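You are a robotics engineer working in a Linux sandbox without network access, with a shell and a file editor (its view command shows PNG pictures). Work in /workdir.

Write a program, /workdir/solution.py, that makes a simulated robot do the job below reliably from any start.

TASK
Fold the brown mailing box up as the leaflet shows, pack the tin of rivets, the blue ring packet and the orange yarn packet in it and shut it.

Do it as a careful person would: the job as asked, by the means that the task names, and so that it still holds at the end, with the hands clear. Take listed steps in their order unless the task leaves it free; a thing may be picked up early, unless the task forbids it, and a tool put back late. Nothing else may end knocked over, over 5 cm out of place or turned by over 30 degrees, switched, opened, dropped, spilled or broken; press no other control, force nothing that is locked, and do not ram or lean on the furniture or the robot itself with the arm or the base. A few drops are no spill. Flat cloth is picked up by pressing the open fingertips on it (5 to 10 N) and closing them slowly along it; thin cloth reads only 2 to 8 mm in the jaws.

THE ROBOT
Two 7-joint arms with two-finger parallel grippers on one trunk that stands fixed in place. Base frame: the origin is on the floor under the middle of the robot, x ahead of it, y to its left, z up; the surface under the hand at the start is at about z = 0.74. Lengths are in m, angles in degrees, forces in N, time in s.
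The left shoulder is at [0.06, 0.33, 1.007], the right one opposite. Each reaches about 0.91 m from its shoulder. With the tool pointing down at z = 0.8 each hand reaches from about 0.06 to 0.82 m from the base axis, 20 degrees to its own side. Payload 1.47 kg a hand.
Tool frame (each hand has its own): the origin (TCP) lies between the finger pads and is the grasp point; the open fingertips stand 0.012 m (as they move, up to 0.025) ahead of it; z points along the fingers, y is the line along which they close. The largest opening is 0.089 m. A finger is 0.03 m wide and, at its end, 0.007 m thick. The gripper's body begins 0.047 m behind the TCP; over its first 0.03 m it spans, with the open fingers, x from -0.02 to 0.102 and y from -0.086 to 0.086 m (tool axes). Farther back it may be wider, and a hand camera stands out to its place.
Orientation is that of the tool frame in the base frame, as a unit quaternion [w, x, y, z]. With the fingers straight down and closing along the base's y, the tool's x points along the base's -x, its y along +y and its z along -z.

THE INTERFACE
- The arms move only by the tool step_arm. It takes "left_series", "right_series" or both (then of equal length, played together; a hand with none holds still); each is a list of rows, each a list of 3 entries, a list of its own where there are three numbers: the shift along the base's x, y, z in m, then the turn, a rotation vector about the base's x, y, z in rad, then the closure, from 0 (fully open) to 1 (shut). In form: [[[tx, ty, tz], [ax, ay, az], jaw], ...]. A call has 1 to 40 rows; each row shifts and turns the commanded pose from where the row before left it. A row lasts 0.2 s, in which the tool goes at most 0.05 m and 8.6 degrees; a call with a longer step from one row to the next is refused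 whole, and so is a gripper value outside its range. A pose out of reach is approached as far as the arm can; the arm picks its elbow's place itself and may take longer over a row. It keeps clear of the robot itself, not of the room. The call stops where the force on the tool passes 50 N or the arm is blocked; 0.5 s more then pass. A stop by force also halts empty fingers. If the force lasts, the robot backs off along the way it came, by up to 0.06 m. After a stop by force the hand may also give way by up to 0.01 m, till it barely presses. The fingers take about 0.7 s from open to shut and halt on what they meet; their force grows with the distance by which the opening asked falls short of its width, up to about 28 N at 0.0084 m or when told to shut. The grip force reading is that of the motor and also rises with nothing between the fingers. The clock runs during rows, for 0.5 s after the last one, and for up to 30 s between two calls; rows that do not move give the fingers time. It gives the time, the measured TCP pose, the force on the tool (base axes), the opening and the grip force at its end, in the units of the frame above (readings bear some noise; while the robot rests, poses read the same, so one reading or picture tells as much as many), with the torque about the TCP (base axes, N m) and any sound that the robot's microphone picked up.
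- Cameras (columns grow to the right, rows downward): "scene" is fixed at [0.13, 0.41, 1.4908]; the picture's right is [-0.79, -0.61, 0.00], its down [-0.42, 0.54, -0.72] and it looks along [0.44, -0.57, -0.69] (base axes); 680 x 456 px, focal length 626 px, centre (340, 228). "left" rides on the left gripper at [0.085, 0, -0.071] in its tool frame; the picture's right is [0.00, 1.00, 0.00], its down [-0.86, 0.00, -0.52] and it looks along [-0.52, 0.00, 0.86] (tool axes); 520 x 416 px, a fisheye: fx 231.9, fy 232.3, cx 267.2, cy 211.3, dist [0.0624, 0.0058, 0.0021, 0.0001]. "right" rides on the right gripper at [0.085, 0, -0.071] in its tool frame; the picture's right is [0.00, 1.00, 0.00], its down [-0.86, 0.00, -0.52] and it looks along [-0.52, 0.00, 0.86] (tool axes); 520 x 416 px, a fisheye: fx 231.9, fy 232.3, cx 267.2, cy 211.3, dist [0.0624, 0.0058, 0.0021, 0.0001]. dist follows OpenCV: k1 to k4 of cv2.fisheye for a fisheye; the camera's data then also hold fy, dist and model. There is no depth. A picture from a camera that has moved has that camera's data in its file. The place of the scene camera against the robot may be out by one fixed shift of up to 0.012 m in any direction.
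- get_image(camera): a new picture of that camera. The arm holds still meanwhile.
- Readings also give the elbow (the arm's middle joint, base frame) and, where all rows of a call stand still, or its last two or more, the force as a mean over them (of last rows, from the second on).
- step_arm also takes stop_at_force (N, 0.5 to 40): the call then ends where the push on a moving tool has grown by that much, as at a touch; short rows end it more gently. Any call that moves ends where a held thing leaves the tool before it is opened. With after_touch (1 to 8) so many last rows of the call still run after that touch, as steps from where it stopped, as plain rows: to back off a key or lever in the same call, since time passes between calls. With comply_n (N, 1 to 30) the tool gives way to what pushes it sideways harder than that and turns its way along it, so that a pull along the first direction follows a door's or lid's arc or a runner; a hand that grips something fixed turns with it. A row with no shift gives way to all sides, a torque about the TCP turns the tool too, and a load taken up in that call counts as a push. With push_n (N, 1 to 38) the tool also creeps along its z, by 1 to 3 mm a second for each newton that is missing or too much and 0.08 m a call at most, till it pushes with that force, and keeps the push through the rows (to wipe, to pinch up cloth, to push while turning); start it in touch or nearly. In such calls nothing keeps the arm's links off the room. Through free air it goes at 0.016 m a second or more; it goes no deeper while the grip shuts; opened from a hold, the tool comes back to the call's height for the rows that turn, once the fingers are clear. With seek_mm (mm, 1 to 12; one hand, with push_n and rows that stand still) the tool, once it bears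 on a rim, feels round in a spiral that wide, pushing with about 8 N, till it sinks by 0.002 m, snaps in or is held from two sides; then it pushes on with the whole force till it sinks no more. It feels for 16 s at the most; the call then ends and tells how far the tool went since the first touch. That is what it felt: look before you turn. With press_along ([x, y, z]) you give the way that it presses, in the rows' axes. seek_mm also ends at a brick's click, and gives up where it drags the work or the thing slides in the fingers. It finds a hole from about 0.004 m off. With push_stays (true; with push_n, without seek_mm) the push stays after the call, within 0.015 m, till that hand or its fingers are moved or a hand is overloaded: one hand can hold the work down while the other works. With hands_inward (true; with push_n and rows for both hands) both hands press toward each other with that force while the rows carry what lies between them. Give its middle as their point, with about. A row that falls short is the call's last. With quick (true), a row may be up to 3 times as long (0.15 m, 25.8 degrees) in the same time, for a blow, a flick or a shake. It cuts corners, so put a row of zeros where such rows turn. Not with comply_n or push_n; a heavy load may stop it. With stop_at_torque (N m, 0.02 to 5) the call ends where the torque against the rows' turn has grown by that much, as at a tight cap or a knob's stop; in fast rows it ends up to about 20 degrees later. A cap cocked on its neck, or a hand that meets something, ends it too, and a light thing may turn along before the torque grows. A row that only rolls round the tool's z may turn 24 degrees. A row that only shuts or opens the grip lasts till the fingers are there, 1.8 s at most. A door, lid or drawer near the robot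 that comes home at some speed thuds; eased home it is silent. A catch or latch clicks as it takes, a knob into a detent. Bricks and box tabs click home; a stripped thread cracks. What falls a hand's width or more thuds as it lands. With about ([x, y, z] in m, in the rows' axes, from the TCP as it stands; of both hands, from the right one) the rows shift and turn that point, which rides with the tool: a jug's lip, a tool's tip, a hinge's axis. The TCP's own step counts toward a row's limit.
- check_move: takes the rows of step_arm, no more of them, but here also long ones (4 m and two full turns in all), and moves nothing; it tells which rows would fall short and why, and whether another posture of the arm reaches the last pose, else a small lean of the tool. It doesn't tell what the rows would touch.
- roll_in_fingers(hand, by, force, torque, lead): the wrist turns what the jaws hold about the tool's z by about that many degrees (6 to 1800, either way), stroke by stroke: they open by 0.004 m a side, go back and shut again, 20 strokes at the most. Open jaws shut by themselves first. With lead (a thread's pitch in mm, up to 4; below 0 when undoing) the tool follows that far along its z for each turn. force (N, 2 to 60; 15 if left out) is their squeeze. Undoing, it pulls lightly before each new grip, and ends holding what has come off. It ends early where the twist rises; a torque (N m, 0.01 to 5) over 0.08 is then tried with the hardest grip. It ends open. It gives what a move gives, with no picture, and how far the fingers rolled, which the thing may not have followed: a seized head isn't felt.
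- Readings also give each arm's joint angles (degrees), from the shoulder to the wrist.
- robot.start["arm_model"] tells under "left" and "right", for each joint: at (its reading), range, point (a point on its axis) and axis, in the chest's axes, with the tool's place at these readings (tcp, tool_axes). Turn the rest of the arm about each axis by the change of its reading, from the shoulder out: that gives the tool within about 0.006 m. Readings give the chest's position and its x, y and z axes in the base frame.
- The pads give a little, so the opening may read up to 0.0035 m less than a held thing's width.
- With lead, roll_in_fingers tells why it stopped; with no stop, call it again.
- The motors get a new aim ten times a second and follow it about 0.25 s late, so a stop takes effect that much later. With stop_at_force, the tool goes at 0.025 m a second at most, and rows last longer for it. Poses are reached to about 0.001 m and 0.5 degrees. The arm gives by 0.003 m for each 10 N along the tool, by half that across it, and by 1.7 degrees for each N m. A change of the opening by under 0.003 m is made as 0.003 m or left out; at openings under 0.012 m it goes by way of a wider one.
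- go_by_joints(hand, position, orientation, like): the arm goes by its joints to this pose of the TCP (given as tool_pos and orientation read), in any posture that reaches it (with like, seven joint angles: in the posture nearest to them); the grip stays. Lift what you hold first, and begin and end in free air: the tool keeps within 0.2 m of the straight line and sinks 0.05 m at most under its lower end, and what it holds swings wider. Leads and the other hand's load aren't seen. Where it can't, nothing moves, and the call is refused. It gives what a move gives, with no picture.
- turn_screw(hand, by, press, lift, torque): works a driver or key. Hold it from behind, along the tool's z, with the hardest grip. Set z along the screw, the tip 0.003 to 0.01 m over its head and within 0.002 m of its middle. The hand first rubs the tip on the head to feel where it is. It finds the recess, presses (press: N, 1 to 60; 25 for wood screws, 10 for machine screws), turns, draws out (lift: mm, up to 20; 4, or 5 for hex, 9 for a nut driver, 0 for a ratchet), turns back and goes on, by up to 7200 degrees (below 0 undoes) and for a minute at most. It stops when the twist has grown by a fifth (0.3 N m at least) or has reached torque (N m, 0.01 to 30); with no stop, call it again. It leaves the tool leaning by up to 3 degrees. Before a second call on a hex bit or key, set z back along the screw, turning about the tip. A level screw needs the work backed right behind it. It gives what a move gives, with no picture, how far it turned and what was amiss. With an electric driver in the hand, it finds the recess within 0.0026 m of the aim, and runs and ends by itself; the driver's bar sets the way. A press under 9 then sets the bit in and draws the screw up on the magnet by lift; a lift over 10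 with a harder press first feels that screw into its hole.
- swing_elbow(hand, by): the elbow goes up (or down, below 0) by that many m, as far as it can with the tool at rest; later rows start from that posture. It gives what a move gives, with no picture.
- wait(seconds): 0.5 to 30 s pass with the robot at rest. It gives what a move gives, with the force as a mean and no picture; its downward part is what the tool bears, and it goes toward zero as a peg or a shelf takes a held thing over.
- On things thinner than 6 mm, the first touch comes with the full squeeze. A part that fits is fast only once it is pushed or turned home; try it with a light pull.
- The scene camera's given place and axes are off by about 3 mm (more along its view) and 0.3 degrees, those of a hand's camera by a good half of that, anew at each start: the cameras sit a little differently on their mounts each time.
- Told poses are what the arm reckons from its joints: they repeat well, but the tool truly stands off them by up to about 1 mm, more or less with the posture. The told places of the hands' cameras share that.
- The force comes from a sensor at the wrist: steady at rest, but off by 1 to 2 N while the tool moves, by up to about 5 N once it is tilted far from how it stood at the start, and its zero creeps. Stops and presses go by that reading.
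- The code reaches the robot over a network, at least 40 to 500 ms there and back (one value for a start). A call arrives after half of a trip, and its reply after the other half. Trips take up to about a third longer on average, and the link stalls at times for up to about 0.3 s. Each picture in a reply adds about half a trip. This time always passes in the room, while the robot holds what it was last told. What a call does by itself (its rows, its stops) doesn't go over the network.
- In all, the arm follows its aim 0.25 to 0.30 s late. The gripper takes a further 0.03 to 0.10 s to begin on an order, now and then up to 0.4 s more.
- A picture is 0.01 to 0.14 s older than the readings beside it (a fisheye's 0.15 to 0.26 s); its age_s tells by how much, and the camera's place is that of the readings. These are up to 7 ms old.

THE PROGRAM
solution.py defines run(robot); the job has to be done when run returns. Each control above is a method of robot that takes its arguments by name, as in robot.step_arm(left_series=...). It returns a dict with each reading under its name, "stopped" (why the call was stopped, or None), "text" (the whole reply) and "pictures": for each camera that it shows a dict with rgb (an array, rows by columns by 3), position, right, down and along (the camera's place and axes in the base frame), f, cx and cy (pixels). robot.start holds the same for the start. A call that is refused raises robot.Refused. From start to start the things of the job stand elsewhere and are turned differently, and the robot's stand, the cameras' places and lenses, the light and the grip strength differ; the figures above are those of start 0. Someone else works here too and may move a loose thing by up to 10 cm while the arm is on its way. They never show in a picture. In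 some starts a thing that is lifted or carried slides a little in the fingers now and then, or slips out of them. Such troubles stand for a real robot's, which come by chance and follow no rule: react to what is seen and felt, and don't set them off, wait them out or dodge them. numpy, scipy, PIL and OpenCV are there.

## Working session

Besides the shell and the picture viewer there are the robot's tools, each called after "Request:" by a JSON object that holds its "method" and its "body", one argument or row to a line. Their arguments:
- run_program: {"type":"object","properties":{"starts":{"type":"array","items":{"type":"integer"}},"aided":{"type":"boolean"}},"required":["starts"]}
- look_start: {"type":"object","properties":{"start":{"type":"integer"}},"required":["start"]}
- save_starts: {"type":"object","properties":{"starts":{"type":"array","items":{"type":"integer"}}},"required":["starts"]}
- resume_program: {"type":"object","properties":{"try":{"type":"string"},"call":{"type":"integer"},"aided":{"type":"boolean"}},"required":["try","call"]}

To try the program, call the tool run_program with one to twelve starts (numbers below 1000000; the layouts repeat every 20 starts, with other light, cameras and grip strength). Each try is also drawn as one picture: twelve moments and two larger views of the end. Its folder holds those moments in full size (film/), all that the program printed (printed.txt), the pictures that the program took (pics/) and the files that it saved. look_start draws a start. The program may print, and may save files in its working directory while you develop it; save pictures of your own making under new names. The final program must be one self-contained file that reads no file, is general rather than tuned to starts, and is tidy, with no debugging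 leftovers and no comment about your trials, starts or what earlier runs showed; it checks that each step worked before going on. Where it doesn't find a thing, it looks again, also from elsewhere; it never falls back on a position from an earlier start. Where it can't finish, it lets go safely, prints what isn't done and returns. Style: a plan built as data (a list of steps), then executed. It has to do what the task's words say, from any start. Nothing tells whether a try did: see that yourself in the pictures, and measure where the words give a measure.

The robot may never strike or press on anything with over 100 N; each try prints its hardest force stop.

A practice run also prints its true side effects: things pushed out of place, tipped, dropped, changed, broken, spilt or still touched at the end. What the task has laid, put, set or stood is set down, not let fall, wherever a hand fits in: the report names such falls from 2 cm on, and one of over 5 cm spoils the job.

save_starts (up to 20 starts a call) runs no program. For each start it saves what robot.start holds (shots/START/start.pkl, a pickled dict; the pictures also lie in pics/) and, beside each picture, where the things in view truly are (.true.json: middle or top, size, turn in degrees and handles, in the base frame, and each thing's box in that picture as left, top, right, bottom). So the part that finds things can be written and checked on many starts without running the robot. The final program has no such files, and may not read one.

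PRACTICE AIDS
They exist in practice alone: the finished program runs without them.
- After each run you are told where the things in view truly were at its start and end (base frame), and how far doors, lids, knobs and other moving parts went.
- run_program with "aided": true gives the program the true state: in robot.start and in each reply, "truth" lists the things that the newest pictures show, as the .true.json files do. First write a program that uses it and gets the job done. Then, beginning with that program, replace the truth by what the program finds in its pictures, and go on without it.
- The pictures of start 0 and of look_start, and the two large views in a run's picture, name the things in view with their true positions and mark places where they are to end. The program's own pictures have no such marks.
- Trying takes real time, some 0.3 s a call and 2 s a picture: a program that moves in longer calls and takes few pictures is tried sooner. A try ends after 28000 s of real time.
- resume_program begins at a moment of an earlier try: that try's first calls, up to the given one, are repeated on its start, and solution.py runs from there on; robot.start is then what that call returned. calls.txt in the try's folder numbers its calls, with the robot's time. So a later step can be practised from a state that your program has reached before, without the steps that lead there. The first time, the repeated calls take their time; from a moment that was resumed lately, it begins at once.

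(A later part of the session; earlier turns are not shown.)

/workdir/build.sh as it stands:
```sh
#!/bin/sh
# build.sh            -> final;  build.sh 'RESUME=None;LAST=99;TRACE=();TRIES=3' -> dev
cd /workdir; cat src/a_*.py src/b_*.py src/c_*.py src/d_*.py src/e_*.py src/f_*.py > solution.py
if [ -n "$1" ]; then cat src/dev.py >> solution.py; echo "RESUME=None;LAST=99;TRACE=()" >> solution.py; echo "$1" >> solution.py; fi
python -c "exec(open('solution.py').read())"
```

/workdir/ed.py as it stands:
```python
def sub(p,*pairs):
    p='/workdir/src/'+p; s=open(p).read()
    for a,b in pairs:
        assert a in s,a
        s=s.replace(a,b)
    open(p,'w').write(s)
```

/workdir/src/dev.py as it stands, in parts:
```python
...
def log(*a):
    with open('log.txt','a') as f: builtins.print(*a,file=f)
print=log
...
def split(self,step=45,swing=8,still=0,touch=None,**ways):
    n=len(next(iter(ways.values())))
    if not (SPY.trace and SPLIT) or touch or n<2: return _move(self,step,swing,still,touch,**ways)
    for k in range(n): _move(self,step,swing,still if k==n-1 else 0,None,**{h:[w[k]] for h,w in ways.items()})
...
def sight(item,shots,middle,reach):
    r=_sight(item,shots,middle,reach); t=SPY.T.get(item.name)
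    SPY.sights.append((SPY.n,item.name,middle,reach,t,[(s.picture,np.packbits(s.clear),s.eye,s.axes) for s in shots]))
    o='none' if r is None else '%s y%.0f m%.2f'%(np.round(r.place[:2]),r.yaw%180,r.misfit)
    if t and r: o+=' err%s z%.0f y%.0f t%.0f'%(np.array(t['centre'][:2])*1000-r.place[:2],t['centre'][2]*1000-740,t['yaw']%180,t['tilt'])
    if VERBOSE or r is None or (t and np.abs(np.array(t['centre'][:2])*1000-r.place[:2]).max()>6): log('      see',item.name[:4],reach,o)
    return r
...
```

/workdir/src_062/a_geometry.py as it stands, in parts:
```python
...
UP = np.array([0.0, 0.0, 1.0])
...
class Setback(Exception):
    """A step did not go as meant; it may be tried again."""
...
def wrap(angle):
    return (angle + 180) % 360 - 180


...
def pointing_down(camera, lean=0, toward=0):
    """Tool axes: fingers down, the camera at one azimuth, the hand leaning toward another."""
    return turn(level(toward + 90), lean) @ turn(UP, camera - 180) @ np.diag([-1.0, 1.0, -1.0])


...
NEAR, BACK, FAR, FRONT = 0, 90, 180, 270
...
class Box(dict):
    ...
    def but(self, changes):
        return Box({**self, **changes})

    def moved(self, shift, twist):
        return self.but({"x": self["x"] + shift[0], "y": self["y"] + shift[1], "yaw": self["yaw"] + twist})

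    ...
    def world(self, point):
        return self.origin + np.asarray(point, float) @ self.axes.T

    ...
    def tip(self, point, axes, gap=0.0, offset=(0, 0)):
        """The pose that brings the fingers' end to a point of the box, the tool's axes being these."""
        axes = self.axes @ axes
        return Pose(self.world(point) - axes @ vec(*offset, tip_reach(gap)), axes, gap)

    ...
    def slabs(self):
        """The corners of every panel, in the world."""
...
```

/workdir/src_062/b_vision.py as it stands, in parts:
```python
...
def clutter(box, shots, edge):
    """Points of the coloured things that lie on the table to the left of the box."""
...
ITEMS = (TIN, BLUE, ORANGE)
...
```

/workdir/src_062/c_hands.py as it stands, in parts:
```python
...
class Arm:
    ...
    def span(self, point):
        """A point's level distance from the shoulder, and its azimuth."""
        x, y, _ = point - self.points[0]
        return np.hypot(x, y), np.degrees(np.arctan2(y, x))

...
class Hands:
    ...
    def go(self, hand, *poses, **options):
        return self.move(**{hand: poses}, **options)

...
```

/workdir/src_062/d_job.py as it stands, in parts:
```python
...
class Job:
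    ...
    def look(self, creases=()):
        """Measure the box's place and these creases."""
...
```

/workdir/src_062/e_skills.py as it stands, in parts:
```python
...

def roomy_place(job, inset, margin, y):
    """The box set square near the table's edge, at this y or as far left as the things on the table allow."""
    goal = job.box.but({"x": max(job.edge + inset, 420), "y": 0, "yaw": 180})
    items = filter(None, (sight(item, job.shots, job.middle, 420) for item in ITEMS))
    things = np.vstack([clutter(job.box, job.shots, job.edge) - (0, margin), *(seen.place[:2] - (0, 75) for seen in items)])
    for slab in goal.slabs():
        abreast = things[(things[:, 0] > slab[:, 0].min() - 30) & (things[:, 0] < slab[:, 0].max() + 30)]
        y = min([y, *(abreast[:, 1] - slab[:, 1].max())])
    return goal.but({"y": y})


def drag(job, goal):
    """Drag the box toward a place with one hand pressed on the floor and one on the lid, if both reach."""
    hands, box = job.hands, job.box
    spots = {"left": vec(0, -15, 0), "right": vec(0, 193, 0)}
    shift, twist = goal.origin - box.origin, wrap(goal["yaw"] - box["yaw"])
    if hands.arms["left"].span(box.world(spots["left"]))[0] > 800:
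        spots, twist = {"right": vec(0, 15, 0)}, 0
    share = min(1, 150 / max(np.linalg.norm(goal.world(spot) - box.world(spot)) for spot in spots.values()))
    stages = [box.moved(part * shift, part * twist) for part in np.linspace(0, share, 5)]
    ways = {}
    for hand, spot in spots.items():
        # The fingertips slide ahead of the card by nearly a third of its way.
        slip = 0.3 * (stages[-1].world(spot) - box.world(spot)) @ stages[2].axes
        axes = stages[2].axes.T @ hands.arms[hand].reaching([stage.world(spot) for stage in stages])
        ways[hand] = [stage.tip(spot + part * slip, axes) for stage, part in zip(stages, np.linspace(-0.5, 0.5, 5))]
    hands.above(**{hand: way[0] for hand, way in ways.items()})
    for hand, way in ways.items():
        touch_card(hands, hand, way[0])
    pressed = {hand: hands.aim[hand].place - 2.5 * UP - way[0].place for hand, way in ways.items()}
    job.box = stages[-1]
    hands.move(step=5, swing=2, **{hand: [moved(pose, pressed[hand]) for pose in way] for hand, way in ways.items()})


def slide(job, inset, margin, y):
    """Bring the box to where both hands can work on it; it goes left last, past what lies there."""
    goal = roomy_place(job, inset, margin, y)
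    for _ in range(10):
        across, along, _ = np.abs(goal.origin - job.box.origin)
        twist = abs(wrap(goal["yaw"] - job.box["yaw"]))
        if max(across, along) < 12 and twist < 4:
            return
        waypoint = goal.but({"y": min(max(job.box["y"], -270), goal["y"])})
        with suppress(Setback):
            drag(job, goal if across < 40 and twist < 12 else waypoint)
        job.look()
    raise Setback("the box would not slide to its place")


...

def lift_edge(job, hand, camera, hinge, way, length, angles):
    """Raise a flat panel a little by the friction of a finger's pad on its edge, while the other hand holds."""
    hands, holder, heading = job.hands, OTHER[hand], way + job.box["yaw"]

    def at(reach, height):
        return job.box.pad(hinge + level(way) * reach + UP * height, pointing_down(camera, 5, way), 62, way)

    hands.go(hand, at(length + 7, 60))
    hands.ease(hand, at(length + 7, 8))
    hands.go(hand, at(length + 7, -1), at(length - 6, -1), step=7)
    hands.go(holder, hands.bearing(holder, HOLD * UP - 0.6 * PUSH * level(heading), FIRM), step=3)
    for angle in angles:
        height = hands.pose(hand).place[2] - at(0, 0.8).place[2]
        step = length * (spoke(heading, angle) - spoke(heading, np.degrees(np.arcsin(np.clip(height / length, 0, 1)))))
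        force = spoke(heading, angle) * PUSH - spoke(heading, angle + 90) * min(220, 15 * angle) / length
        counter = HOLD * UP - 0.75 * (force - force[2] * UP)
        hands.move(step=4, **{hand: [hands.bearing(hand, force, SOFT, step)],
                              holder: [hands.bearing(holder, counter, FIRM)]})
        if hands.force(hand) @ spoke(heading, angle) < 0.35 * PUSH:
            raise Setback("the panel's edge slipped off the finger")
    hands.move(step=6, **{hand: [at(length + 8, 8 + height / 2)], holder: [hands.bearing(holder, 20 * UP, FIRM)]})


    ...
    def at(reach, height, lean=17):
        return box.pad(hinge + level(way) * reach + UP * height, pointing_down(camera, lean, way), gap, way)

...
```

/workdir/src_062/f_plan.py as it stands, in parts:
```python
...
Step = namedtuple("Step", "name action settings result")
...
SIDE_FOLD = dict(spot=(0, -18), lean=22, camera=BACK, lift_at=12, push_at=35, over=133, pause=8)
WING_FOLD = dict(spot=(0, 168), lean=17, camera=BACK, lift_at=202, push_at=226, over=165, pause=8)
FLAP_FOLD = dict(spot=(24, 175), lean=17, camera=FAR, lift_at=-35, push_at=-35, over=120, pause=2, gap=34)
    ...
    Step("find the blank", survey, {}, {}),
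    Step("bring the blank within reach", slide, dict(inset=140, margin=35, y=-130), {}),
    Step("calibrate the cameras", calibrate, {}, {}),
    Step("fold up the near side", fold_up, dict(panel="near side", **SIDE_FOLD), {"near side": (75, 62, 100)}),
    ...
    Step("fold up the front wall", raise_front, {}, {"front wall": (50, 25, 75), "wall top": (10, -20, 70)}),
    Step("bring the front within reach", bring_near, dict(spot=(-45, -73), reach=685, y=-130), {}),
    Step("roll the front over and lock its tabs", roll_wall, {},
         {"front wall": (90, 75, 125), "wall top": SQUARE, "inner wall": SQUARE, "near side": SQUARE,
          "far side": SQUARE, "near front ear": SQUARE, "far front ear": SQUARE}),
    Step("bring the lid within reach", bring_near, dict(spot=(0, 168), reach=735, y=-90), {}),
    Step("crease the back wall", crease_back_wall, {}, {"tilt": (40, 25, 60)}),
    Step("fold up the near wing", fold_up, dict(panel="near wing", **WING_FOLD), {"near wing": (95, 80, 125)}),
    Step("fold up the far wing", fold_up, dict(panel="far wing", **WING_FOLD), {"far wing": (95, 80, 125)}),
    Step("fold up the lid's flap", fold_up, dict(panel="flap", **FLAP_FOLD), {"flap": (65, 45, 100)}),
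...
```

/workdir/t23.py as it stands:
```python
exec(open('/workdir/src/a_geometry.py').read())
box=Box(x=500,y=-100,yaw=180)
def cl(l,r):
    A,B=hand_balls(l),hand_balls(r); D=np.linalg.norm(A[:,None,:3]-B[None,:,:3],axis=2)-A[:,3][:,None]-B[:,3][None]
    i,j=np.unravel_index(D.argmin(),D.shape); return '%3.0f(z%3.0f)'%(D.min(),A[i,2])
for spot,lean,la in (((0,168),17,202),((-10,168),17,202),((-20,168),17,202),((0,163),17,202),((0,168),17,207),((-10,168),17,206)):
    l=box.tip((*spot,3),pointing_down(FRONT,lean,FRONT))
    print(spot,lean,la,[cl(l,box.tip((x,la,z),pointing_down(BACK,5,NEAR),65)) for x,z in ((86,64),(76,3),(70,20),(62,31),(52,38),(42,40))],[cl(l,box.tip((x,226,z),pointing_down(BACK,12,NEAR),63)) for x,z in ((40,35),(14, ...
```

```bash
cd /workdir && cat dry.py | head -60; cut -c1-200 runs/063_start51/log.txt | head -24
```

```text
# dry run: least elbow bend (j4) / IK miss / least j6 per step for given box places
import sys,pickle
exec(open('/workdir/solution.py').read().split('# ======================= DEV')[0])
start=pickle.load(open('/workdir/shots/0/start.pkl','rb'))
class Dry(Hands):
    def __init__(s):
        s.arms={h:Arm(h,start) for h in HANDS}; s.reading=start; s.aim={h:Hands.pose(s,h) for h in HANDS}; s.heard=''; s.log={h:[] for h in HANDS}; s.cl=999
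    def pose(s,h): return s.aim[h]._replace(gap=9.0)
    def force(s,h): return s.f.get(h,vec(0,0,20))
    def tare(s,h): pass
    def wait(s,t): pass
    def bearing(s,h,force,give,shift=0.0): s.f[h]=force; return moved(s.aim[h],shift)
    def ease(s,h,p): s.go(h,p)
    def move(s,step=45,swing=8,still=0,touch=None,**ways):
        s.heard='click'
        for f in in_steps(s.aim,[dict(zip(ways,p)) for p in zip(*ways.values())],60,30):
            s.aim={**s.aim,**f}
            A,B=(hand_balls(s.aim[h]) for h in HANDS); s.cl=min(s.cl,(np.linalg.norm(A[:,None,:3]-B[None,:,:3],axis=2)-A[:,3][:,None]-B[:,3][None]).min())
            for h,p in f.items():
                q=s.arms[h].posture(p); s.log[h].append((np.linalg.norm(s.arms[h].forward(q)[0]-p.place),q[3],q[5],abs(q[6])))
        return True
def dry(x,y,steps):
    job=Job.__new__(Job); job.hands=Dry(); job.box=Box(x=x,y=y,yaw=180); job.hands.f={}; out=[]
    for k,st in enumerate(PLAN):
        if k in steps:
            H=job.hands; H.aim={'left':job.box.tip((10,-140,220),pointing_down(FAR)),'right':job.box.tip((10,120,220),pointing_down(FAR))}; H.log={h:[] for h in HANDS}; H.cl=999; H.f={}
            try: st.action(job,**st.settings)
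            except Setback as e: out.append('!'+str(e)[:20])
            out.append('%d:'%k+'/'.join(('MISS%.0f'%np.max(np.array(v)[:,0]) if np.max(np.array(v)[:,0])>2 else '%.0f'%np.min(np.array(v)[:,1])) for v in H.log.values())+' c%.0f'%H.cl)
        job.box=job.box.but({n:a[0] for n,a in st.result.items()})
    print(x,y,'  '.join(out))
if __name__=='__main__':
    from multiprocessing import Pool
    Pool(6).starmap(dry,[(552,-241,(3,4,5,6,7)),(522,-180,(9,)),(500,-200,(9,)),(430,-130,(3,4,5,6,7,9)),(522,-130,(11,12,13,14,15,19)),(470,-125,(11,12,13,14,15,19))])
0 find the blank @0 t14 [526 -76 146] ag[0.99] cl259 F1/1 j4 121/120 j5 16/8 j6 63/63 j7 152/160 | err[ 2.5 -0.4] 0.2 
      see tin  420 [674. 235.] y72 m0.26 err[-4.2  0.4] z14 y72 t0
      see blue 420 [598. 260.] y72 m0.11 err[-4.2  0.4] z14 y72 t0
      see oran 420 [523. 285.] y73 m0.17 err[-3.3 -0.8] z14 y72 t0
    drag from [526 -76 145.9] to [452 -130 180]
    drag from [478 -135 171.2] to [452 -130 180]
    drag from [477 -133 172.8] to [452 -130 180]
    drag from [476 -133 173.1] to [452 -130 180]
    drag from [475 -133 173.5] to [452 -130 180]
    drag from [472 -132 174.2] to [452 -130 180]
    drag from [472 -133 174.4] to [452 -130 180]
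    drag from [471 -133 174.9] to [452 -130 180]
    drag from [466 -133 176.0] to [452 -130 180]
    drag from [464 -130 177.0] to [452 -130 180]
Could not bring the blank within reach: the box would not slide to its place
      see tin  420 none
      see blue 420 [595. 260.] y72 m0.15 err[-1.2  0.4] z14 y72 t0
      see oran 420 [520. 283.] y72 m0.15 err[-0.1  0.7] z14 y72 t0
1 ank within reach @8 t245 [462 -130 177] ag[0.99, 0.99, 0.99, 0.99, 0.99, 0.99, 0.99, 0.98, 0.99, 0.99, 0.99] cl83 F7/11 j4 75/127 j5 13/5 j6 44/25 j7 41/34 | err[ 1.3 -0.4] 0.2 
   mount {'left': [0.6, 1.29, -3.88, -0.08, -0.41, 0.17], 'right': [-0.79, 1.16, -6.03, -0.16, -0.08, 0.24]} 6s
2 rate the cameras @124 t275 [462 -130 177] ag[1.0, 0.99, 0.99, 1.0] cl114 F0/1 j4 106/129 j5 2/8 j6 67/65 j7 126/98 | err[1.4 0.4] 0.4 
   @141 err[1.4 0.4] 0.4 
   @142 err[1.4 0.4] 0.4 
   @143 l[  1. -18.  60.] g0 F[-0.2 -0.3  0.1] err[1.4 0.4] 0.4 
```

```bash
cd /workdir && ls runs/062_start50; cat runs/062_start50/printed.txt; grep -l "has moved" runs/*/log.txt runs/*/printed.txt 2>/dev/null | head; cut -c1-170 runs/063_start50/log.txt | grep -v '^   @' | tail -32; python - <<'E'
import re,glob
# largest jump of the box between consecutive steps without a drag
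for f in sorted(glob.glob('runs/0[56]*/log.txt')):
    p=None
    for l in open(f):
        x=re.match(r'(\d+) .*@\d+ t\d+ \[(-?\d+) (-?\d+) (-?\d+)\]',l)
        if x:
            k,a,b,c=map(int,x.groups())
            if p and k not in(1,8,10) and max(abs(a-p[0]),abs(b-p[1]))>15: print(f,k,p,(a,b,c))
            p=(a,b,c)
E
```

```text
calls.txt
film
film.png
pics
printed.txt
solution.py
Could not pack the blue ring packet: a hand met something on its way down
The box is folded, packed and shut.
2 rate the cameras @30 t101 [424 -132 181] ag[0.99, 0.96, 0.99, 1.0] cl114 F0/1 j4 113/135 j5 1/6 j6 66/66 j7 133/99 | err[ 1.1 -0.6] 0.3 
3 up the near side @46 t163 [419 -130 182] ag[1.0] cl22 F28/18 j4 113/135 j5 21/18 j6 12/1 j7 125/141 | err[ 0.3 -0.6] 0.1 ns=75
4  up the far side @75 t220 [419 -129 181] ag[1.0] cl27 F29/15 j4 113/93 j5 23/10 j6 14/39 j7 126/108 | err[ 0.4 -0. ] 0.7 ns=75 fs=73
5 in the back ears @104 t277 [421 -130 181] ag[0.98] cl53 F19/1 j4 114/115 j5 23/8 j6 15/26 j7 125/115 | err[ 1.7 -0.6] 0.5 ns=71/75 fs=69 nbe=90/85 fbe=89
6 n the front ears @127 t330 [420 -130 181] ag[1.0] cl68 F1/22 j4 88/136 j5 5/54 j6 32/28 j7 150/92 | err[ 1.1 -0.3] 0.5 ns=72 fs=70 nfe=79 ffe=80 nbe=90/85 fbe=89
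7 p the front wall @150 t386 [418 -129 181] ag[0.99] cl15 F16/30 j4 114/135 j5 56/57 j6 16/27 j7 47/92 | err[ 1.4 -0.1] 0.5 ns=72 fs=70 nfe=78 ffe=80 nbe=90/85 fbe=89 fw=
8 ont within reach @179 t386 [418 -129 181] ag[] cl999 F0/0 j4 999/999 j5 0/0 j6 999/999 j7 0/0 | err[ 1.4 -0.1] 0.5 ns=72 fs=70 nfe=78 ffe=80 nbe=90/85 fbe=89 fw=48 wt=1
    @212 ['heard: click, click']
9 nd lock its tabs @179 t472 [422 -129 181] ag[1.0] cl14 F3/27 j4 98/135 j5 27/67 j6 20/18 j7 133/109 | err[ 0.6 -1.3] 0.3 nbe=90/85 fbe=89 fw=89
10 lid within reach @222 t472 [422 -129 181] ag[] cl999 F0/0 j4 999/999 j5 0/0 j6 999/999 j7 0/0 | err[ 0.6 -1.3] 0.3 nbe=90/85 fbe=89 fw=89
11 se the back wall @222 t518 [424 -131 180] ag[0.99] cl69 F13/22 j4 76/135 j5 37/46 j6 20/35 j7 145/79 | err[ 1.  -0.2] 0.6 nbe=89/85 fbe=88 fw=89 tilt=40
12 up the near wing @241 t580 [421 -130 181] ag[0.99] cl17 F27/17 j4 64/135 j5 12/25 j6 34/-4 j7 144/99 | err[ 1.  -0.3] 0.3 nbe=89/85 fbe=88 fw=89 nw=96 tilt=40
13  up the far wing @270 t638 [423 -128 180] ag[0.99] cl19 F29/15 j4 64/102 j5 13/17 j6 36/36 j7 144/88 | err[1. 1.] 0.4 nbe=89/85 fbe=88 fw=89 nw=96 fw=96 tilt=39
14 p the lid's flap @299 t689 [422 -126 180] ag[1.0] cl21 F30/16 j4 68/125 j5 11/42 j6 33/32 j7 146/51 | err[1.1 2. ] 0.4 nbe=89/85 fbe=88 fw=89 nw=96 fw=96 flap=65/58 ti
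15 et the tray down @328 t704 [422 -130 181] ag[0.99] cl146 F3/0 j4 99/135 j5 12/13 j6 32/62 j7 137/19 | err[ 1.  -1.2] 0.2 nbe=89/85 fbe=88 fw=89 bw=41 nw=96 fw=96 flap=
      see tin  420 [552. 124.] y77 m0.22 err[-3.6 -0.4] z14 y78 t0
      see tin  140 [550. 123.] y77 m0.16 err[-1.5  0.9] z14 y78 t0
      see tin  140 [550. 122.] y78 m0.13 err[-1.7  2.1] z14 y78 t0
      see tin  420 [ 457. -155.] y90 m0.03 err[-1.  1.] z11 y1 t0
16 he tin of rivets @335 t740 [422 -130 181] ag[0.99] cl95 F1/1 j4 76/135 j5 9/12 j6 38/62 j7 99/19 | err[ 1.  -1.2] 0.2 nbe=89/85 fbe=88 fw=89 bw=41 nw=96 fw=96 flap=65/
      see blue 420 [472. 142.] y79 m0.11 err[-2.  -1.2] z14 y78 t0
      see blue 140 [471. 138.] y77 m0.11 err[-1.4  2.9] z14 y78 t0
      see blue 140 [471. 137.] y78 m0.15 err[-0.7  4.1] z14 y78 t0
      see blue 420 [ 393. -155.] y0 m0.07 err[0. 3.] z11 y0 t0
17 blue ring packet @353 t776 [422 -130 181] ag[0.98] cl101 F1/1 j4 89/135 j5 14/12 j6 31/62 j7 103/18 | err[ 1.1 -1.2] 0.2 nbe=89/85 fbe=88 fw=89 bw=41 nw=96 fw=96 flap=
      see oran 420 [394. 160.] y78 m0.18 err[ 0.5 -2.8] z14 y78 t0
      see oran 140 [395. 155.] y77 m0.10 err[-1.   1.9] z14 y78 t0
      see oran 140 [394. 153.] y78 m0.17 err[-0.3  3.7] z14 y78 t0
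      see oran 420 [430. -98.] y90 m0.12 err[-1.  3.] z11 y91 t0
18 ange yarn packet @371 t812 [423 -131 181] ag[0.99] cl146 F1/1 j4 95/135 j5 12/12 j6 26/62 j7 148/18 | err[ 1.5 -1.8] 0.2 nbe=89/85 fbe=88 fw=89 bw=41 nw=96 fw=96 flap=
19 shut the lid @389 t858 [423 -132 181] ag[1.0] cl96 F3/6 j4 113/126 j5 44/19 j6 17/33 j7 108/122 | err[ 1.6 -0.1] 0.5 nbe=90/85 fbe=89 fw=89 bw=89 lid=92/106 nw=96 fw=9
END @409
runs/051_start0/log.txt 9 (559, -109, 178) (537, -43, 179)
runs/051_start15/log.txt 9 (416, -151, 180) (419, -61, 180)
runs/058_start25/log.txt 9 (425, -223, 179) (424, -205, 179)
runs/058_start30/log.txt 9 (420, -129, 182) (422, -112, 183)
runs/058_start33/log.txt 9 (501, -193, 182) (502, -170, 183)
runs/058_start36/log.txt 9 (498, -167, 183) (497, -148, 183)
```

```bash
cd /workdir
python - <<'E'
from ed import sub
s=open('/workdir/src/e_skills.py').read()
a=s.index('def roomy_place'); b=s.index('def drag')
sub('e_skills.py',(s[a:b],'''def things_beside(job, margin):
    """Points that the box has to stay to the right of."""
    items = filter(None, (sight(item, job.shots, job.middle, 420) for item in ITEMS))
    return np.vstack([clutter(job.box, job.shots, job.edge) - (0, margin), *(seen.place[:2] - (0, 75) for seen in items)])


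def roomy_place(job, things, inset, y):
    """The box set square so far in from the table's edge, at this y or as far left as the things allow."""
    goal = job.box.but({"x": max(job.edge + inset, 420), "y": 0, "yaw": 180})
    for slab in goal.slabs():
        abreast = things[(things[:, 0] > slab[:, 0].min() - 30) & (things[:, 0] < slab[:, 0].max() + 30)]
        y = min([y, *(abreast[:, 1] - slab[:, 1].max())])
    return goal.but({"y": y})


'''))
s=open('/workdir/src/e_skills.py').read()
a=s.index('def slide'); b=s.index('def lift_edge')
sub('e_skills.py',(s[a:b],'''def slide(job, goal):
    """Drag the box till it is at a place; it goes left last, past what lies there."""
    for drags in range(10):
        across, along, _ = np.abs(goal.origin - job.box.origin)
        twist = abs(wrap(goal["yaw"] - job.box["yaw"]))
        if max(across, along, 3 * twist) < max(10, 3 * drags):
            return
        waypoint = goal.but({"y": min(max(job.box["y"], -270), goal["y"])})
        with suppress(Setback):
            drag(job, goal if across < 40 and twist < 12 else waypoint)
        job.look()
    raise Setback("the box would not slide to its place")


def bring_near(job, spot, reach, insets, margin, y, always=False):
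    """Slide the box so that a spot of it is in reach of the left shoulder, no nearer the table's edge than need be."""
    def in_reach(box):
        return job.hands.arms["left"].span(box.world((*spot, 0)))[0] < reach

    if always or not in_reach(job.box):
        things = things_beside(job, margin)
        goals = [roomy_place(job, things, inset, y) for inset in insets]
        slide(job, next(filter(in_reach, goals), goals[-1]))


'''),
('''    share = min(1, 150 / max(np.linalg.norm(goal.world(spot) - box.world(spot)) for spot in spots.values()))
    stages = [box.moved(part * shift, part * twist) for part in np.linspace(0, share, 5)]
''','''    lengths = {hand: np.linalg.norm(box.moved(shift, twist).world(spot) - box.world(spot)) for hand, spot in spots.items()}
    longest = max(1, *lengths.values())
    stages = [box.moved(part * shift, part * twist) for part in np.linspace(0, min(1, 150 / longest), 5)]
'''),
('''    pressed = {hand: hands.aim[hand].place - 2.5 * UP - way[0].place for hand, way in ways.items()}
''','''    # The hand with the shorter way presses less, so that the box can turn under it.
    pressed = {hand: hands.aim[hand].place - (0.5 + 2 * lengths[hand] / longest) * UP - way[0].place
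               for hand, way in ways.items()}
'''),
('''    hands.go(hand, at(length + 7, -1), at(length - 6, -1), step=7)
''','''    hands.go(hand, at(length + 7, 1.5), at(length + 2, -1), at(length - 6, -1), step=8)
'''))
sub('f_plan.py',
('''    Step("bring the blank within reach", slide, dict(inset=140, margin=35, y=-130), {}),
''','''    Step("bring the blank within reach", bring_near,
         dict(spot=(0, -18), reach=705, insets=(130, 85), margin=35, y=-130, always=True), {}),
'''),
('''    Step("bring the front within reach", bring_near, dict(spot=(-45, -73), reach=685, y=-130), {}),
''','''    Step("bring the front within reach", bring_near, dict(spot=(-45, -73), reach=685, insets=(115, 70), margin=18, y=-130), {}),
'''),
('''    Step("bring the lid within reach", bring_near, dict(spot=(0, 168), reach=735, y=-90), {}),
''','''    Step("bring the lid within reach", bring_near, dict(spot=(0, 168), reach=735, insets=(115, 70), margin=18, y=-90), {}),
'''),
('WING_FOLD = dict(spot=(0, 168), lean=17, camera=BACK, lift_at=202,','WING_FOLD = dict(lean=17, camera=BACK, lift_at=205,'),
('dict(panel="near wing", **WING_FOLD)','dict(panel="near wing", spot=(-8, 168), **WING_FOLD)'),
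('dict(panel="far wing", **WING_FOLD)','dict(panel="far wing", spot=(8, 168), **WING_FOLD)'),
)
E
python - <<'E'
exec(open('/workdir/t23.py').read().split('for spot')[0])
for spot,lean,la in (((0,168),17,202),((-8,168),17,205),((-10,168),17,206)):
    l=box.tip((*spot,3),pointing_down(FRONT,lean,FRONT))
    print(spot,lean,la,[cl(l,box.tip((x,la,z),pointing_down(BACK,5,NEAR),65)) for x,z in ((86,64),(76,3),(70,20),(62,31),(52,38),(42,40))],[cl(l,box.tip((x,226,z),pointing_down(BACK,12,NEAR),63)) for x,z in ((40,35),(14,19))])
E
grep -h "^1 ank\|^8 ont\|^10 lid" runs/06[03]_*/log.txt | awk '{print $1,$6,$7,$8,$9}' | paste - - - 
```

```text
(0, 168) 17 202 [' 23(z 95)', ' 14(z 95)', ' 14(z 95)', ' 13(z122)', ' 12(z122)', ' 11(z151)'] [' 35(z122)', ' 30(z122)']
(-8, 168) 17 205 [' 30(z 95)', ' 20(z 95)', ' 20(z 95)', ' 19(z122)', ' 16(z122)', ' 15(z122)'] [' 36(z122)', ' 30(z122)']
(-10, 168) 17 206 [' 31(z 95)', ' 22(z 95)', ' 22(z 95)', ' 20(z122)', ' 18(z122)', ' 16(z122)'] [' 37(z122)', ' 30(z122)']
1 t70 [563 -131 176]	8 t412 [558 -129 178]	10 t533 [534 -92 179]
1 t67 [553 -233 184]	8 t418 [531 -169 181]	10 t532 [531 -124 180]
1 t73 [431 -225 177]	8 t393 [428 -223 178]	10 t530 [424 -112 179]
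1 t72 [430 -162 178]	8 t387 [426 -159 179]	10 t500 [427 -87 179]
1 t49 [427 -134 180]	8 t398 [423 -133 181]	10 t492 [423 -134 181]
1 t73 [424 -133 181]	8 t386 [420 -131 182]	10 t475 [423 -132 182]
1 t173 [468 -132 177]	8 t474 [460 -128 178]	10 t580 [437 -91 180]
1 t40 [457 -133 180]	8 t333 [450 -131 181]	10 t436 [432 -90 180]
1 t68 [511 -201 179]	8 t401 [504 -198 181]	10 t546 [482 -91 180]
1 t75 [423 -130 180]	8 t423 [419 -127 181]	10 t519 [421 -128 181]
1 t44 [504 -170 183]	8 t346 [497 -167 184]	10 t454 [485 -91 180]
1 t43 [503 -132 180]	8 t368 [497 -128 181]	10 t488 [480 -91 180]
1 t63 [551 -232 184]	8 t395 [529 -170 181]	10 t505 [531 -124 180]
1 t45 [427 -138 180]	8 t337 [424 -136 182]	10 t448 [424 -90 180]
1 t71 [424 -131 181]	8 t386 [418 -129 181]	10 t472 [422 -129 181]
1 t245 [462 -130 177]	8 t551 [456 -126 178]	10 t633 [456 -126 178]
1 t64 [429 -144 177]	8 t360 [420 -143 179]	10 t439 [421 -143 179]
1 t75 [499 -225 183]	8 t409 [491 -221 182]	10 t529 [483 -130 180]
1 t86 [552 -230 182]	8 t425 [532 -169 181]	10 t538 [532 -125 180]
1 t82 [556 -232 182]	8 t396 [536 -170 181]	10 t501 [535 -128 180]
```

```bash
cd /workdir && ./build.sh 'TRACE=(3,12);SPLIT=False;SHOW=["near side","near wing","tilt"]'
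```

```text
(no output)
```

Request:
{"method": "run_program", "body": {
  "starts": [204,224,200,220,217,211,231,213,212,218],
  "aided": true
}}

```text
start 204: the program ran to its end; ended at 988 s after 524 calls; force stops 0; side effects: none; picture: runs/064_start204/film.png
truly, at the start (base frame, m): brown mailing box middle [0.665, -0.262, 0.741], turned -173.0 degrees; tin of rivets middle [0.517, 0.032, 0.754], turned -40.0 degrees; brown mailing box inside top [0.665, -0.263, 0.743], turned -173.0 degrees; blue ring packet middle [0.569, 0.093, 0.754], turned -40.0 degrees; orange yarn packet middle [0.619, 0.153, 0.754], turned -40.0 degrees; small picking board middle [0.569, 0.093, 0.743], turned -40.0 degrees; brown mailing box right side middle [0.566, -0.275, 0.741], turned to -0.0 degrees (shut 90.0, open 0.0); brown mailing box right back ear middle [0.579, -0.372, 0.741], turned to 0.0 degrees (shut 90.0, open 0.0); brown mailing box right front ear middle [0.553, -0.174, 0.741], turned to -0.0 degrees (shut 90.0, open 0.0); brown mailing box right lid wing middle [0.602, -0.468, 0.741], turned to 0.0 degrees (shut 90.0, open 0.0); brown mailing box back wall middle [0.677, -0.36, 0.741], turned to -0.0 degrees (shut 90.0, open 0.0); brown mailing box front wall middle [0.652, -0.163, 0.741], turned to -0.0 degrees (shut 90.0, open 0.0); brown mailing box wall top middle [0.648, -0.138, 0.741], turned to -0.0 degrees (shut 90.0, open 0.0); brown mailing box inner wall middle [0.645, -0.112, 0.741], turned to 0.0 degrees (shut 90.0, open 0.0); brown mailing box lid middle [0.69, -0.453, 0.741], turned to 0.0 degrees (shut 90.0, open 0.0); brown mailing box left side middle [0.763, -0.249, 0.741], turned to -0.0 degrees (shut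 90.0, open 0.0)
truly, at the end (base frame, m): brown mailing box middle [0.49, -0.123, 0.741], turned 180.0 degrees; brown mailing box inside top [0.49, -0.125, 0.743], turned 180.0 degrees; brown mailing box wall top middle [0.49, -0.05, 0.787], turned to 89.8 degrees (shut 90.0, open 0.0); brown mailing box back wall middle [0.489, -0.2, 0.764], turned to 88.3 degrees (shut 90.0, open 0.0); brown mailing box lid middle [0.49, -0.129, 0.786], turned to 92.0 degrees (shut 90.0, open 0.0); brown mailing box front wall middle [0.49, -0.046, 0.764], turned to 89.3 degrees (shut 90.0, open 0.0); brown mailing box lid flap middle [0.49, -0.057, 0.768], turned to 87.8 degrees (shut 90.0, open 0.0); brown mailing box inner wall middle [0.49, -0.053, 0.764], turned to 89.3 degrees (shut 90.0, open 0.0); brown mailing box left back ear middle [0.54, -0.197, 0.764], turned to 89.4 degrees (shut 90.0, open 0.0); brown mailing box left front ear middle [0.539, -0.05, 0.764], turned to 89.6 degrees (shut 90.0, open 0.0); brown mailing box left lid wing middle [0.56, -0.127, 0.769], turned to 94.5 degrees (shut 90.0, open 0.0); brown mailing box right side middle [0.413, -0.122, 0.764], turned to 89.1 degrees (shut 90.0, open 0.0); brown mailing box left side middle [0.567, -0.124, 0.764], turned to 89.1 degrees (shut 90.0, open 0.0); small picking board middle [0.568, 0.093, 0.743], turned -40.0 degrees
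truly, parts that move: brown mailing box right side turns from 90 (shut) to 0 (open) degrees: -0 at the start, -0.1 to 124.4 on the way, 89.1 at the end; brown mailing box right back ear turns from 90 (shut) to 0 (open) degrees: 0 at the start, 0 to 154.3 on the way, 90 at the end; brown mailing box right front ear turns from 90 (shut) to 0 (open) degrees: -0 at the start, -0 to 138.3 on the way, 89.6 at the end; brown mailing box right lid wing turns from 90 (shut) to 0 (open) degrees: 0 at the start, 0 to 155.1 on the way, 92 at the end; brown mailing box back wall turns from 90 (shut) to 0 (open) degrees: -0 at the start, -0.8 to 91 on the way, 88.3 at the end; brown mailing box front wall turns from 90 (shut) to 0 (open) degrees: -0 at the start, -0.2 to 90.7 on the way, 89.3 at the end; brown mailing box wall top turns from 90 (shut) to 0 (open) degrees: -0 at the start, -0 to 92.2 on the way, 89.8 at the end; brown mailing box inner wall turns from 90 (shut) to 0 (open) degrees: 0 at the start, 0 to 124.7 on the way, 89.3 at the end

start 224: the program ran to its end; ended at 851 s after 433 calls; force stops 0; side effects: none; picture: runs/064_start224/film.png
truly, at the start (base frame, m): brown mailing box middle [0.665, -0.262, 0.741], turned -173.0 degrees; tin of rivets middle [0.517, 0.032, 0.754], turned -40.0 degrees; brown mailing box inside top [0.665, -0.263, 0.743], turned -173.0 degrees; blue ring packet middle [0.569, 0.093, 0.754], turned -40.0 degrees; orange yarn packet middle [0.619, 0.153, 0.754], turned -40.0 degrees; small picking board middle [0.569, 0.093, 0.743], turned -40.0 degrees; brown mailing box right front ear middle [0.553, -0.174, 0.741], turned to -0.0 degrees (shut 90.0, open 0.0); brown mailing box right side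 middle [0.566, -0.275, 0.741], turned to -0.0 degrees (shut 90.0, open 0.0); brown mailing box right back ear middle [0.579, -0.372, 0.741], turned to 0.0 degrees (shut 90.0, open 0.0); brown mailing box front wall middle [0.652, -0.163, 0.741], turned to -0.0 degrees (shut 90.0, open 0.0); brown mailing box wall top middle [0.648, -0.138, 0.741], turned to -0.0 degrees (shut 90.0, open 0.0); brown mailing box inner wall middle [0.645, -0.112, 0.741], turned to 0.0 degrees (shut 90.0, open 0.0)
truly, at the end (base frame, m): brown mailing box middle [0.492, -0.129, 0.741], turned -179.0 degrees; brown mailing box inside top [0.492, -0.131, 0.743], turned -179.0 degrees; brown mailing box wall top middle [0.491, -0.056, 0.787], turned to 89.9 degrees (shut 90.0, open 0.0); brown mailing box back wall middle [0.493, -0.207, 0.764], turned to 87.3 degrees (shut 90.0, open 0.0); brown mailing box lid middle [0.492, -0.136, 0.786], turned to 93.3 degrees (shut 90.0, open 0.0); brown mailing box front wall middle [0.491, -0.052, 0.764], turned to 89.3 degrees (shut 90.0, open 0.0); brown mailing box lid flap middle [0.491, -0.064, 0.767], turned to 86.2 degrees (shut 90.0, open 0.0); brown mailing box inner wall middle [0.491, -0.059, 0.764], turned to 89.2 degrees (shut 90.0, open 0.0); brown mailing box left back ear middle [0.544, -0.202, 0.764], turned to 89.4 degrees (shut 90.0, open 0.0); brown mailing box left front ear middle [0.539, -0.055, 0.764], turned to 89.6 degrees (shut 90.0, open 0.0); brown mailing box right lid wing middle [0.421, -0.134, 0.769], turned to 94.8 degrees (shut 90.0, open 0.0); brown mailing box left lid wing middle [0.563, -0.133, 0.769], turned to 94.0 degrees (shut 90.0, open 0.0); brown mailing box right side middle [0.415, -0.13, 0.764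], turned to 89.2 degrees (shut 90.0, open 0.0); brown mailing box left side middle [0.568, -0.128, 0.764], turned to 89.2 degrees (shut 90.0, open 0.0); small picking board middle [0.568, 0.093, 0.743], turned -40.0 degrees
truly, parts that move: brown mailing box right front ear turns from 90 (shut) to 0 (open) degrees: -0 at the start, -0 to 137.3 on the way, 89.6 at the end; brown mailing box right side turns from 90 (shut) to 0 (open) degrees: -0 at the start, -0 to 122.2 on the way, 89.2 at the end; brown mailing box right back ear turns from 90 (shut) to 0 (open) degrees: 0 at the start, 0 to 155.3 on the way, 89.4 at the end; brown mailing box front wall turns from 90 (shut) to 0 (open) degrees: -0 at the start, -0.2 to 90.5 on the way, 89.3 at the end; brown mailing box wall top turns from 90 (shut) to 0 (open) degrees: -0 at the start, -0 to 92.3 on the way, 89.9 at the end; brown mailing box inner wall turns from 90 (shut) to 0 (open) degrees: 0 at the start, 0 to 119.2 on the way, 89.2 at the end; brown mailing box back wall turns from 90 (shut) to 0 (open) degrees: -0 at the start, -0.5 to 91.2 on the way, 87.3 at the end; brown mailing box right lid wing turns from 90 (shut) to 0 (open) degrees: 0 at the start, 0 to 159.9 on the way, 94.8 at the end

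start 200: the program ran to its end; ended at 984 s after 493 calls; force stops 0; side effects: none; picture: runs/064_start200/film.png
truly, at the start (base frame, m): brown mailing box middle [0.569, -0.113, 0.741], turned 158.0 degrees; tin of rivets middle [0.588, 0.152, 0.754], turned -38.0 degrees; brown mailing box inside top [0.568, -0.114, 0.743], turned 158.0 degrees; blue ring packet middle [0.638, 0.215, 0.754], turned -38.0 degrees; orange yarn packet middle [0.686, 0.276, 0.754], turned -38.0 degrees; brown mailing box right side middle [0.477, -0.076, 0.741], turned to 0.0 degrees (shut 90.0, open 0.0); brown mailing box right back ear middle [0.441, -0.168, 0.741], turned to 0.0 degrees (shut 90.0, open 0.0); brown mailing box back wall middle [0.532, -0.205, 0.741], turned to -0.0 degrees (shut 90.0, open 0.0); brown mailing box right front ear middle [0.515, 0.019, 0.741], turned to -0.0 degrees (shut 90.0, open 0.0); brown mailing box right lid wing middle [0.413, -0.262, 0.741], turned to 0.0 degrees (shut 90.0, open 0.0); brown mailing box front wall middle [0.606, -0.021, 0.741], turned to -0.0 degrees (shut 90.0, open 0.0); brown mailing box lid middle [0.497, -0.292, 0.741], turned to 0.0 degrees (shut 90.0, open 0.0); brown mailing box wall top middle [0.616, 0.003, 0.741], turned to -0.0 degrees (shut 90.0, open 0.0); brown mailing box left side middle [0.661, -0.15, 0.741], turned to -0.0 degrees (shut 90.0, open 0.0); brown mailing box left back ear middle [0.624, -0.241, 0.741], turned to 0.0 degrees (shut 90.0, open 0.0); brown mailing box inner wall middle [0.625, 0.027, 0.741], turned to 0.0 degrees (shut 90.0, open 0.0)
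truly, at the end (base frame, m): brown mailing box middle [0.477, -0.085, 0.741], turned 180.0 degrees; brown mailing box inside top [0.477, -0.087, 0.743], turned 180.0 degrees; brown mailing box wall top middle [0.477, -0.012, 0.787], turned to 89.8 degrees (shut 90.0, open 0.0); brown mailing box back wall middle [0.477, -0.162, 0.764], turned to 88.7 degrees (shut 90.0, open 0.0); brown mailing box front wall middle [0.477, -0.008, 0.764], turned to 89.3 degrees (shut 90.0, open 0.0); brown mailing box lid flap middle [0.477, -0.019, 0.767], turned to 88.2 degrees (shut 90.0, open 0.0); brown mailing box lid middle [0.477, -0.091, 0.786], turned to 91.7 degrees (shut 90.0, open 0.0); brown mailing box inner wall middle [0.477, -0.016, 0.764], turned to 89.3 degrees (shut 90.0, open 0.0); brown mailing box left back ear middle [0.528, -0.159, 0.764], turned to 89.5 degrees (shut 90.0, open 0.0); brown mailing box left front ear middle [0.526, -0.012, 0.764], turned to 89.6 degrees (shut 90.0, open 0.0); brown mailing box left lid wing middle [0.548, -0.089, 0.769], turned to 94.9 degrees (shut 90.0, open 0.0); brown mailing box right side middle [0.4, -0.085, 0.764], turned to 89.1 degrees (shut 90.0, open 0.0); brown mailing box left side middle [0.554, -0.086, 0.764], turned to 89.1 degrees (shut 90.0, open 0.0); small picking board middle [0.638, 0.215, 0.743], turned -39.0 degrees; box folding leaflet middle [0.868, -0.178, 0.873], turned -89.0 degrees
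truly, parts that move: brown mailing box right side turns from 90 (shut) to 0 (open) degrees: 0 at the start, 0 to 126.4 on the way, 89.1 at the end; brown mailing box right back ear turns from 90 (shut) to 0 (open) degrees: 0 at the start, 0 to 152.3 on the way, 89.5 at the end; brown mailing box back wall turns from 90 (shut) to 0 (open) degrees: -0 at the start, -0.9 to 91.4 on the way, 88.7 at the end; brown mailing box right front ear turns from 90 (shut) to 0 (open) degrees: -0 at the start, -0 to 136.2 on the way, 89.6 at the end; brown mailing box right lid wing turns from 90 (shut) to 0 (open) degrees: 0 at the start, -0.7 to 156 on the way, 92.6 at the end; brown mailing box front wall turns from 90 (shut) to 0 (open) degrees: -0 at the start, -0.2 to 90.5 on the way, 89.3 at the end; brown mailing box lid turns from 90 (shut) to 0 (open) degrees: 0 at the start, -0.2 to 91.7 on the way, 91.7 at the end; brown mailing box wall top turns from 90 (shut) to 0 (open) degrees: -0 at the start, -0 to 91.6 on the way, 89.8 at the end

start 220: the program ran to its end; ended at 1127 s after 491 calls; force stops 0; side effects: none; picture: runs/064_start220/film.png
truly, at the start (base frame, m): brown mailing box middle [0.569, -0.113, 0.741], turned 158.0 degrees; tin of rivets middle [0.588, 0.152, 0.754], turned -38.0 degrees; brown mailing box inside top [0.568, -0.114, 0.743], turned 158.0 degrees; blue ring packet middle [0.638, 0.215, 0.754], turned -38.0 degrees; orange yarn packet middle [0.686, 0.276, 0.754], turned -38.0 degrees; brown mailing box right back ear middle [0.441, -0.167, 0.741], turned to 0.0 degrees (shut 90.0, open 0.0); brown mailing box right lid wing middle [0.413, -0.262, 0.741], turned to 0.0 degrees (shut 90.0, open 0.0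); brown mailing box back wall middle [0.532, -0.205, 0.741], turned to -0.0 degrees (shut 90.0, open 0.0); brown mailing box right side middle [0.477, -0.076, 0.741], turned to 0.0 degrees (shut 90.0, open 0.0); brown mailing box lid middle [0.497, -0.292, 0.741], turned to 0.0 degrees (shut 90.0, open 0.0); brown mailing box lid flap middle [0.464, -0.375, 0.741], turned to 0.0 degrees (shut 90.0, open 0.0); brown mailing box left back ear middle [0.624, -0.241, 0.741], turned to 0.0 degrees (shut 90.0, open 0.0); brown mailing box left lid wing middle [0.579, -0.328, 0.741], turned to 0.0 degrees (shut 90.0, open 0.0); brown mailing box right front ear middle [0.515, 0.019, 0.741], turned to -0.0 degrees (shut 90.0, open 0.0); brown mailing box left side middle [0.661, -0.149, 0.741], turned to -0.0 degrees (shut 90.0, open 0.0); brown mailing box front wall middle [0.606, -0.02, 0.741], turned to -0.0 degrees (shut 90.0, open 0.0)
truly, at the end (base frame, m): brown mailing box middle [0.482, -0.085, 0.741], turned -179.0 degrees; brown mailing box inside top [0.482, -0.087, 0.743], turned -179.0 degrees; brown mailing box wall top middle [0.481, -0.012, 0.787], turned to 88.5 degrees (shut 90.0, open 0.0); brown mailing box back wall middle [0.483, -0.163, 0.764], turned to 87.2 degrees (shut 90.0, open 0.0); brown mailing box lid middle [0.482, -0.092, 0.786], turned to 93.0 degrees (shut 90.0, open 0.0); brown mailing box lid flap middle [0.481, -0.02, 0.768], turned to 86.6 degrees (shut 90.0, open 0.0); brown mailing box front wall middle [0.481, -0.008, 0.764], turned to 89.3 degrees (shut 90.0, open 0.0); brown mailing box inner wall middle [0.481, -0.016, 0.764], turned to 90.6 degrees (shut 90.0, open 0.0); brown mailing box left back ear middle [0.534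, -0.158, 0.764], turned to 89.4 degrees (shut 90.0, open 0.0); brown mailing box left front ear middle [0.529, -0.011, 0.764], turned to 89.6 degrees (shut 90.0, open 0.0); brown mailing box right lid wing middle [0.411, -0.091, 0.769], turned to 92.6 degrees (shut 90.0, open 0.0); brown mailing box left lid wing middle [0.553, -0.089, 0.769], turned to 94.9 degrees (shut 90.0, open 0.0); brown mailing box right side middle [0.405, -0.086, 0.764], turned to 89.2 degrees (shut 90.0, open 0.0); brown mailing box left side middle [0.559, -0.084, 0.764], turned to 89.2 degrees (shut 90.0, open 0.0); small picking board middle [0.638, 0.215, 0.743], turned -38.0 degrees; box folding leaflet middle [0.868, -0.178, 0.873], turned -89.0 degrees
truly, parts that move: brown mailing box right back ear turns from 90 (shut) to 0 (open) degrees: 0 at the start, 0 to 153.2 on the way, 89.4 at the end; brown mailing box right lid wing turns from 90 (shut) to 0 (open) degrees: 0 at the start, -0.1 to 155.8 on the way, 92.6 at the end; brown mailing box back wall turns from 90 (shut) to 0 (open) degrees: -0 at the start, -0.8 to 91 on the way, 87.2 at the end; brown mailing box right side turns from 90 (shut) to 0 (open) degrees: 0 at the start, 0 to 126.5 on the way, 89.2 at the end; brown mailing box lid turns from 90 (shut) to 0 (open) degrees: 0 at the start, -0.2 to 93 on the way, 93 at the end; brown mailing box lid flap turns from 90 (shut) to 0 (open) degrees: 0 at the start, 0 to 123.9 on the way, 86.6 at the end; brown mailing box left back ear turns from 90 (shut) to 0 (open) degrees: 0 at the start, 0 to 152 on the way, 89.4 at the end; brown mailing box left lid wing turns from 90 (shut) to 0 (open) degrees: 0 at the start, 0 to 159.8 on the way, 94.9 at the end

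start 217: the program ran to its end; ended at 1022 s after 451 calls; force stops 0; side effects: none; picture: runs/064_start217/film.png
truly, at the start (base frame, m): brown mailing box middle [0.561, -0.275, 0.741], turned -159.0 degrees; tin of rivets middle [0.52, 0.025, 0.754], turned -8.0 degrees; brown mailing box inside top [0.561, -0.277, 0.743], turned -159.0 degrees; blue ring packet middle [0.531, 0.104, 0.754], turned -8.0 degrees; orange yarn packet middle [0.541, 0.182, 0.754], turned -8.0 degrees; brown mailing box front wall middle [0.525, -0.183, 0.741], turned to -0.0 degrees (shut 90.0, open 0.0); brown mailing box right front ear middle [0.431, -0.216, 0.741], turned to -0.0 degrees (shut 90.0, open 0.0); brown mailing box wall top middle [0.515, -0.159, 0.741], turned to -0.0 degrees (shut 90.0, open 0.0); brown mailing box inner wall middle [0.506, -0.135, 0.741], turned to 0.0 degrees (shut 90.0, open 0.0); brown mailing box right side middle [0.468, -0.311, 0.741], turned to -0.0 degrees (shut 90.0, open 0.0); brown mailing box left front ear middle [0.616, -0.144, 0.741], turned to -0.0 degrees (shut 90.0, open 0.0); brown mailing box left side middle [0.653, -0.239, 0.741], turned to -0.0 degrees (shut 90.0, open 0.0); brown mailing box right back ear middle [0.504, -0.403, 0.741], turned to 0.0 degrees (shut 90.0, open 0.0); brown mailing box back wall middle [0.597, -0.368, 0.741], turned to -0.0 degrees (shut 90.0, open 0.0); brown mailing box left back ear middle [0.689, -0.331, 0.741], turned to 0.0 degrees (shut 90.0, open 0.0); small picking board middle [0.531, 0.104, 0.743], turned -8.0 degrees
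truly, at the end (base frame, m): brown mailing box middle [0.437, -0.135, 0.741], turned -179.0 degrees; brown mailing box inside top [0.437, -0.137, 0.743], turned -179.0 degrees; brown mailing box wall top middle [0.435, -0.062, 0.787], turned to 87.2 degrees (shut 90.0, open 0.0); brown mailing box back wall middle [0.438, -0.213, 0.764], turned to 87.8 degrees (shut 90.0, open 0.0); brown mailing box lid middle [0.437, -0.142, 0.786], turned to 92.7 degrees (shut 90.0, open 0.0); brown mailing box front wall middle [0.435, -0.059, 0.764], turned to 89.3 degrees (shut 90.0, open 0.0); brown mailing box lid flap middle [0.435, -0.07, 0.767], turned to 87.0 degrees (shut 90.0, open 0.0); brown mailing box inner wall middle [0.435, -0.066, 0.765], turned to 91.8 degrees (shut 90.0, open 0.0); brown mailing box left back ear middle [0.49, -0.208, 0.764], turned to 89.4 degrees (shut 90.0, open 0.0); brown mailing box left front ear middle [0.484, -0.061, 0.764], turned to 89.6 degrees (shut 90.0, open 0.0); brown mailing box left lid wing middle [0.507, -0.138, 0.769], turned to 94.6 degrees (shut 90.0, open 0.0); brown mailing box right side middle [0.36, -0.137, 0.764], turned to 89.2 degrees (shut 90.0, open 0.0); brown mailing box left side middle [0.514, -0.134, 0.764], turned to 89.2 degrees (shut 90.0, open 0.0); small picking board middle [0.531, 0.104, 0.743], turned -8.0 degrees
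truly, parts that move: brown mailing box front wall turns from 90 (shut) to 0 (open) degrees: -0 at the start, -0.2 to 90.5 on the way, 89.3 at the end; brown mailing box right front ear turns from 90 (shut) to 0 (open) degrees: -0 at the start, -0 to 135.6 on the way, 89.6 at the end; brown mailing box wall top turns from 90 (shut) to 0 (open) degrees: -0 at the start, -0 to 90.2 on the way, 87.2 at the end; brown mailing box inner wall turns from 90 (shut) to 0 (open) degrees: 0 at the start, 0 to 119.4 on the way, 91.8 at the end; brown mailing box right side turns from 90 (shut) to 0 (open) degrees: -0 at the start, -0 to 125.9 on the way, 89.2 at the end; brown mailing box left front ear turns from 90 (shut) to 0 (open) degrees: -0 at the start, -0 to 135.4 on the way, 89.6 at the end; brown mailing box left side turns from 90 (shut) to 0 (open) degrees: -0 at the start, -0 to 124.5 on the way, 89.2 at the end; brown mailing box right back ear turns from 90 (shut) to 0 (open) degrees: 0 at the start, 0 to 152.6 on the way, 89.9 at the end

start 211: the program ran to its end; ended at 850 s after 435 calls; force stops 0; side effects: none; picture: runs/064_start211/film.png
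truly, at the start (base frame, m): brown mailing box middle [0.524, -0.074, 0.741], turned 146.0 degrees; tin of rivets middle [0.67, 0.235, 0.754], turned 72.0 degrees; brown mailing box inside top [0.523, -0.076, 0.743], turned 146.0 degrees; blue ring packet middle [0.594, 0.26, 0.754], turned 72.0 degrees; orange yarn packet middle [0.52, 0.284, 0.754], turned 72.0 degrees; brown mailing box back wall middle [0.468, -0.157, 0.741], turned to -0.0 degrees (shut 90.0, open 0.0); brown mailing box right back ear middle [0.387, -0.101, 0.741], turned to 0.0 degrees (shut 90.0, open 0.0); brown mailing box right side middle [0.441, -0.019, 0.741], turned to 0.0 degrees (shut 90.0, open 0.0); brown mailing box lid middle [0.416, -0.235, 0.741], turned to 0.0 degrees (shut 90.0, open 0.0); brown mailing box right lid wing middle [0.34, -0.187, 0.741], turned to 0.0 degrees (shut 90.0, open 0.0); brown mailing box left back ear middle [0.551, -0.211, 0.741], turned to 0.0 degrees (shut 90.0, open 0.0); brown mailing box left side middle [0.606, -0.129, 0.741], turned to 0.0 degrees (shut 90.0, open 0.0); brown mailing box left lid wing middle [0.488, -0.287, 0.741], turned to 0.0 degrees (shut 90.0, open 0.0); brown mailing box front wall middle [0.579, 0.008, 0.741], turned to -0.0 degrees (shut 90.0, open 0.0); brown mailing box right front ear middle [0.498, 0.065, 0.741], turned to -0.0 degrees (shut 90.0, open 0.0); brown mailing box lid flap middle [0.366, -0.309, 0.741], turned to 0.0 degrees (shut 90.0, open 0.0)
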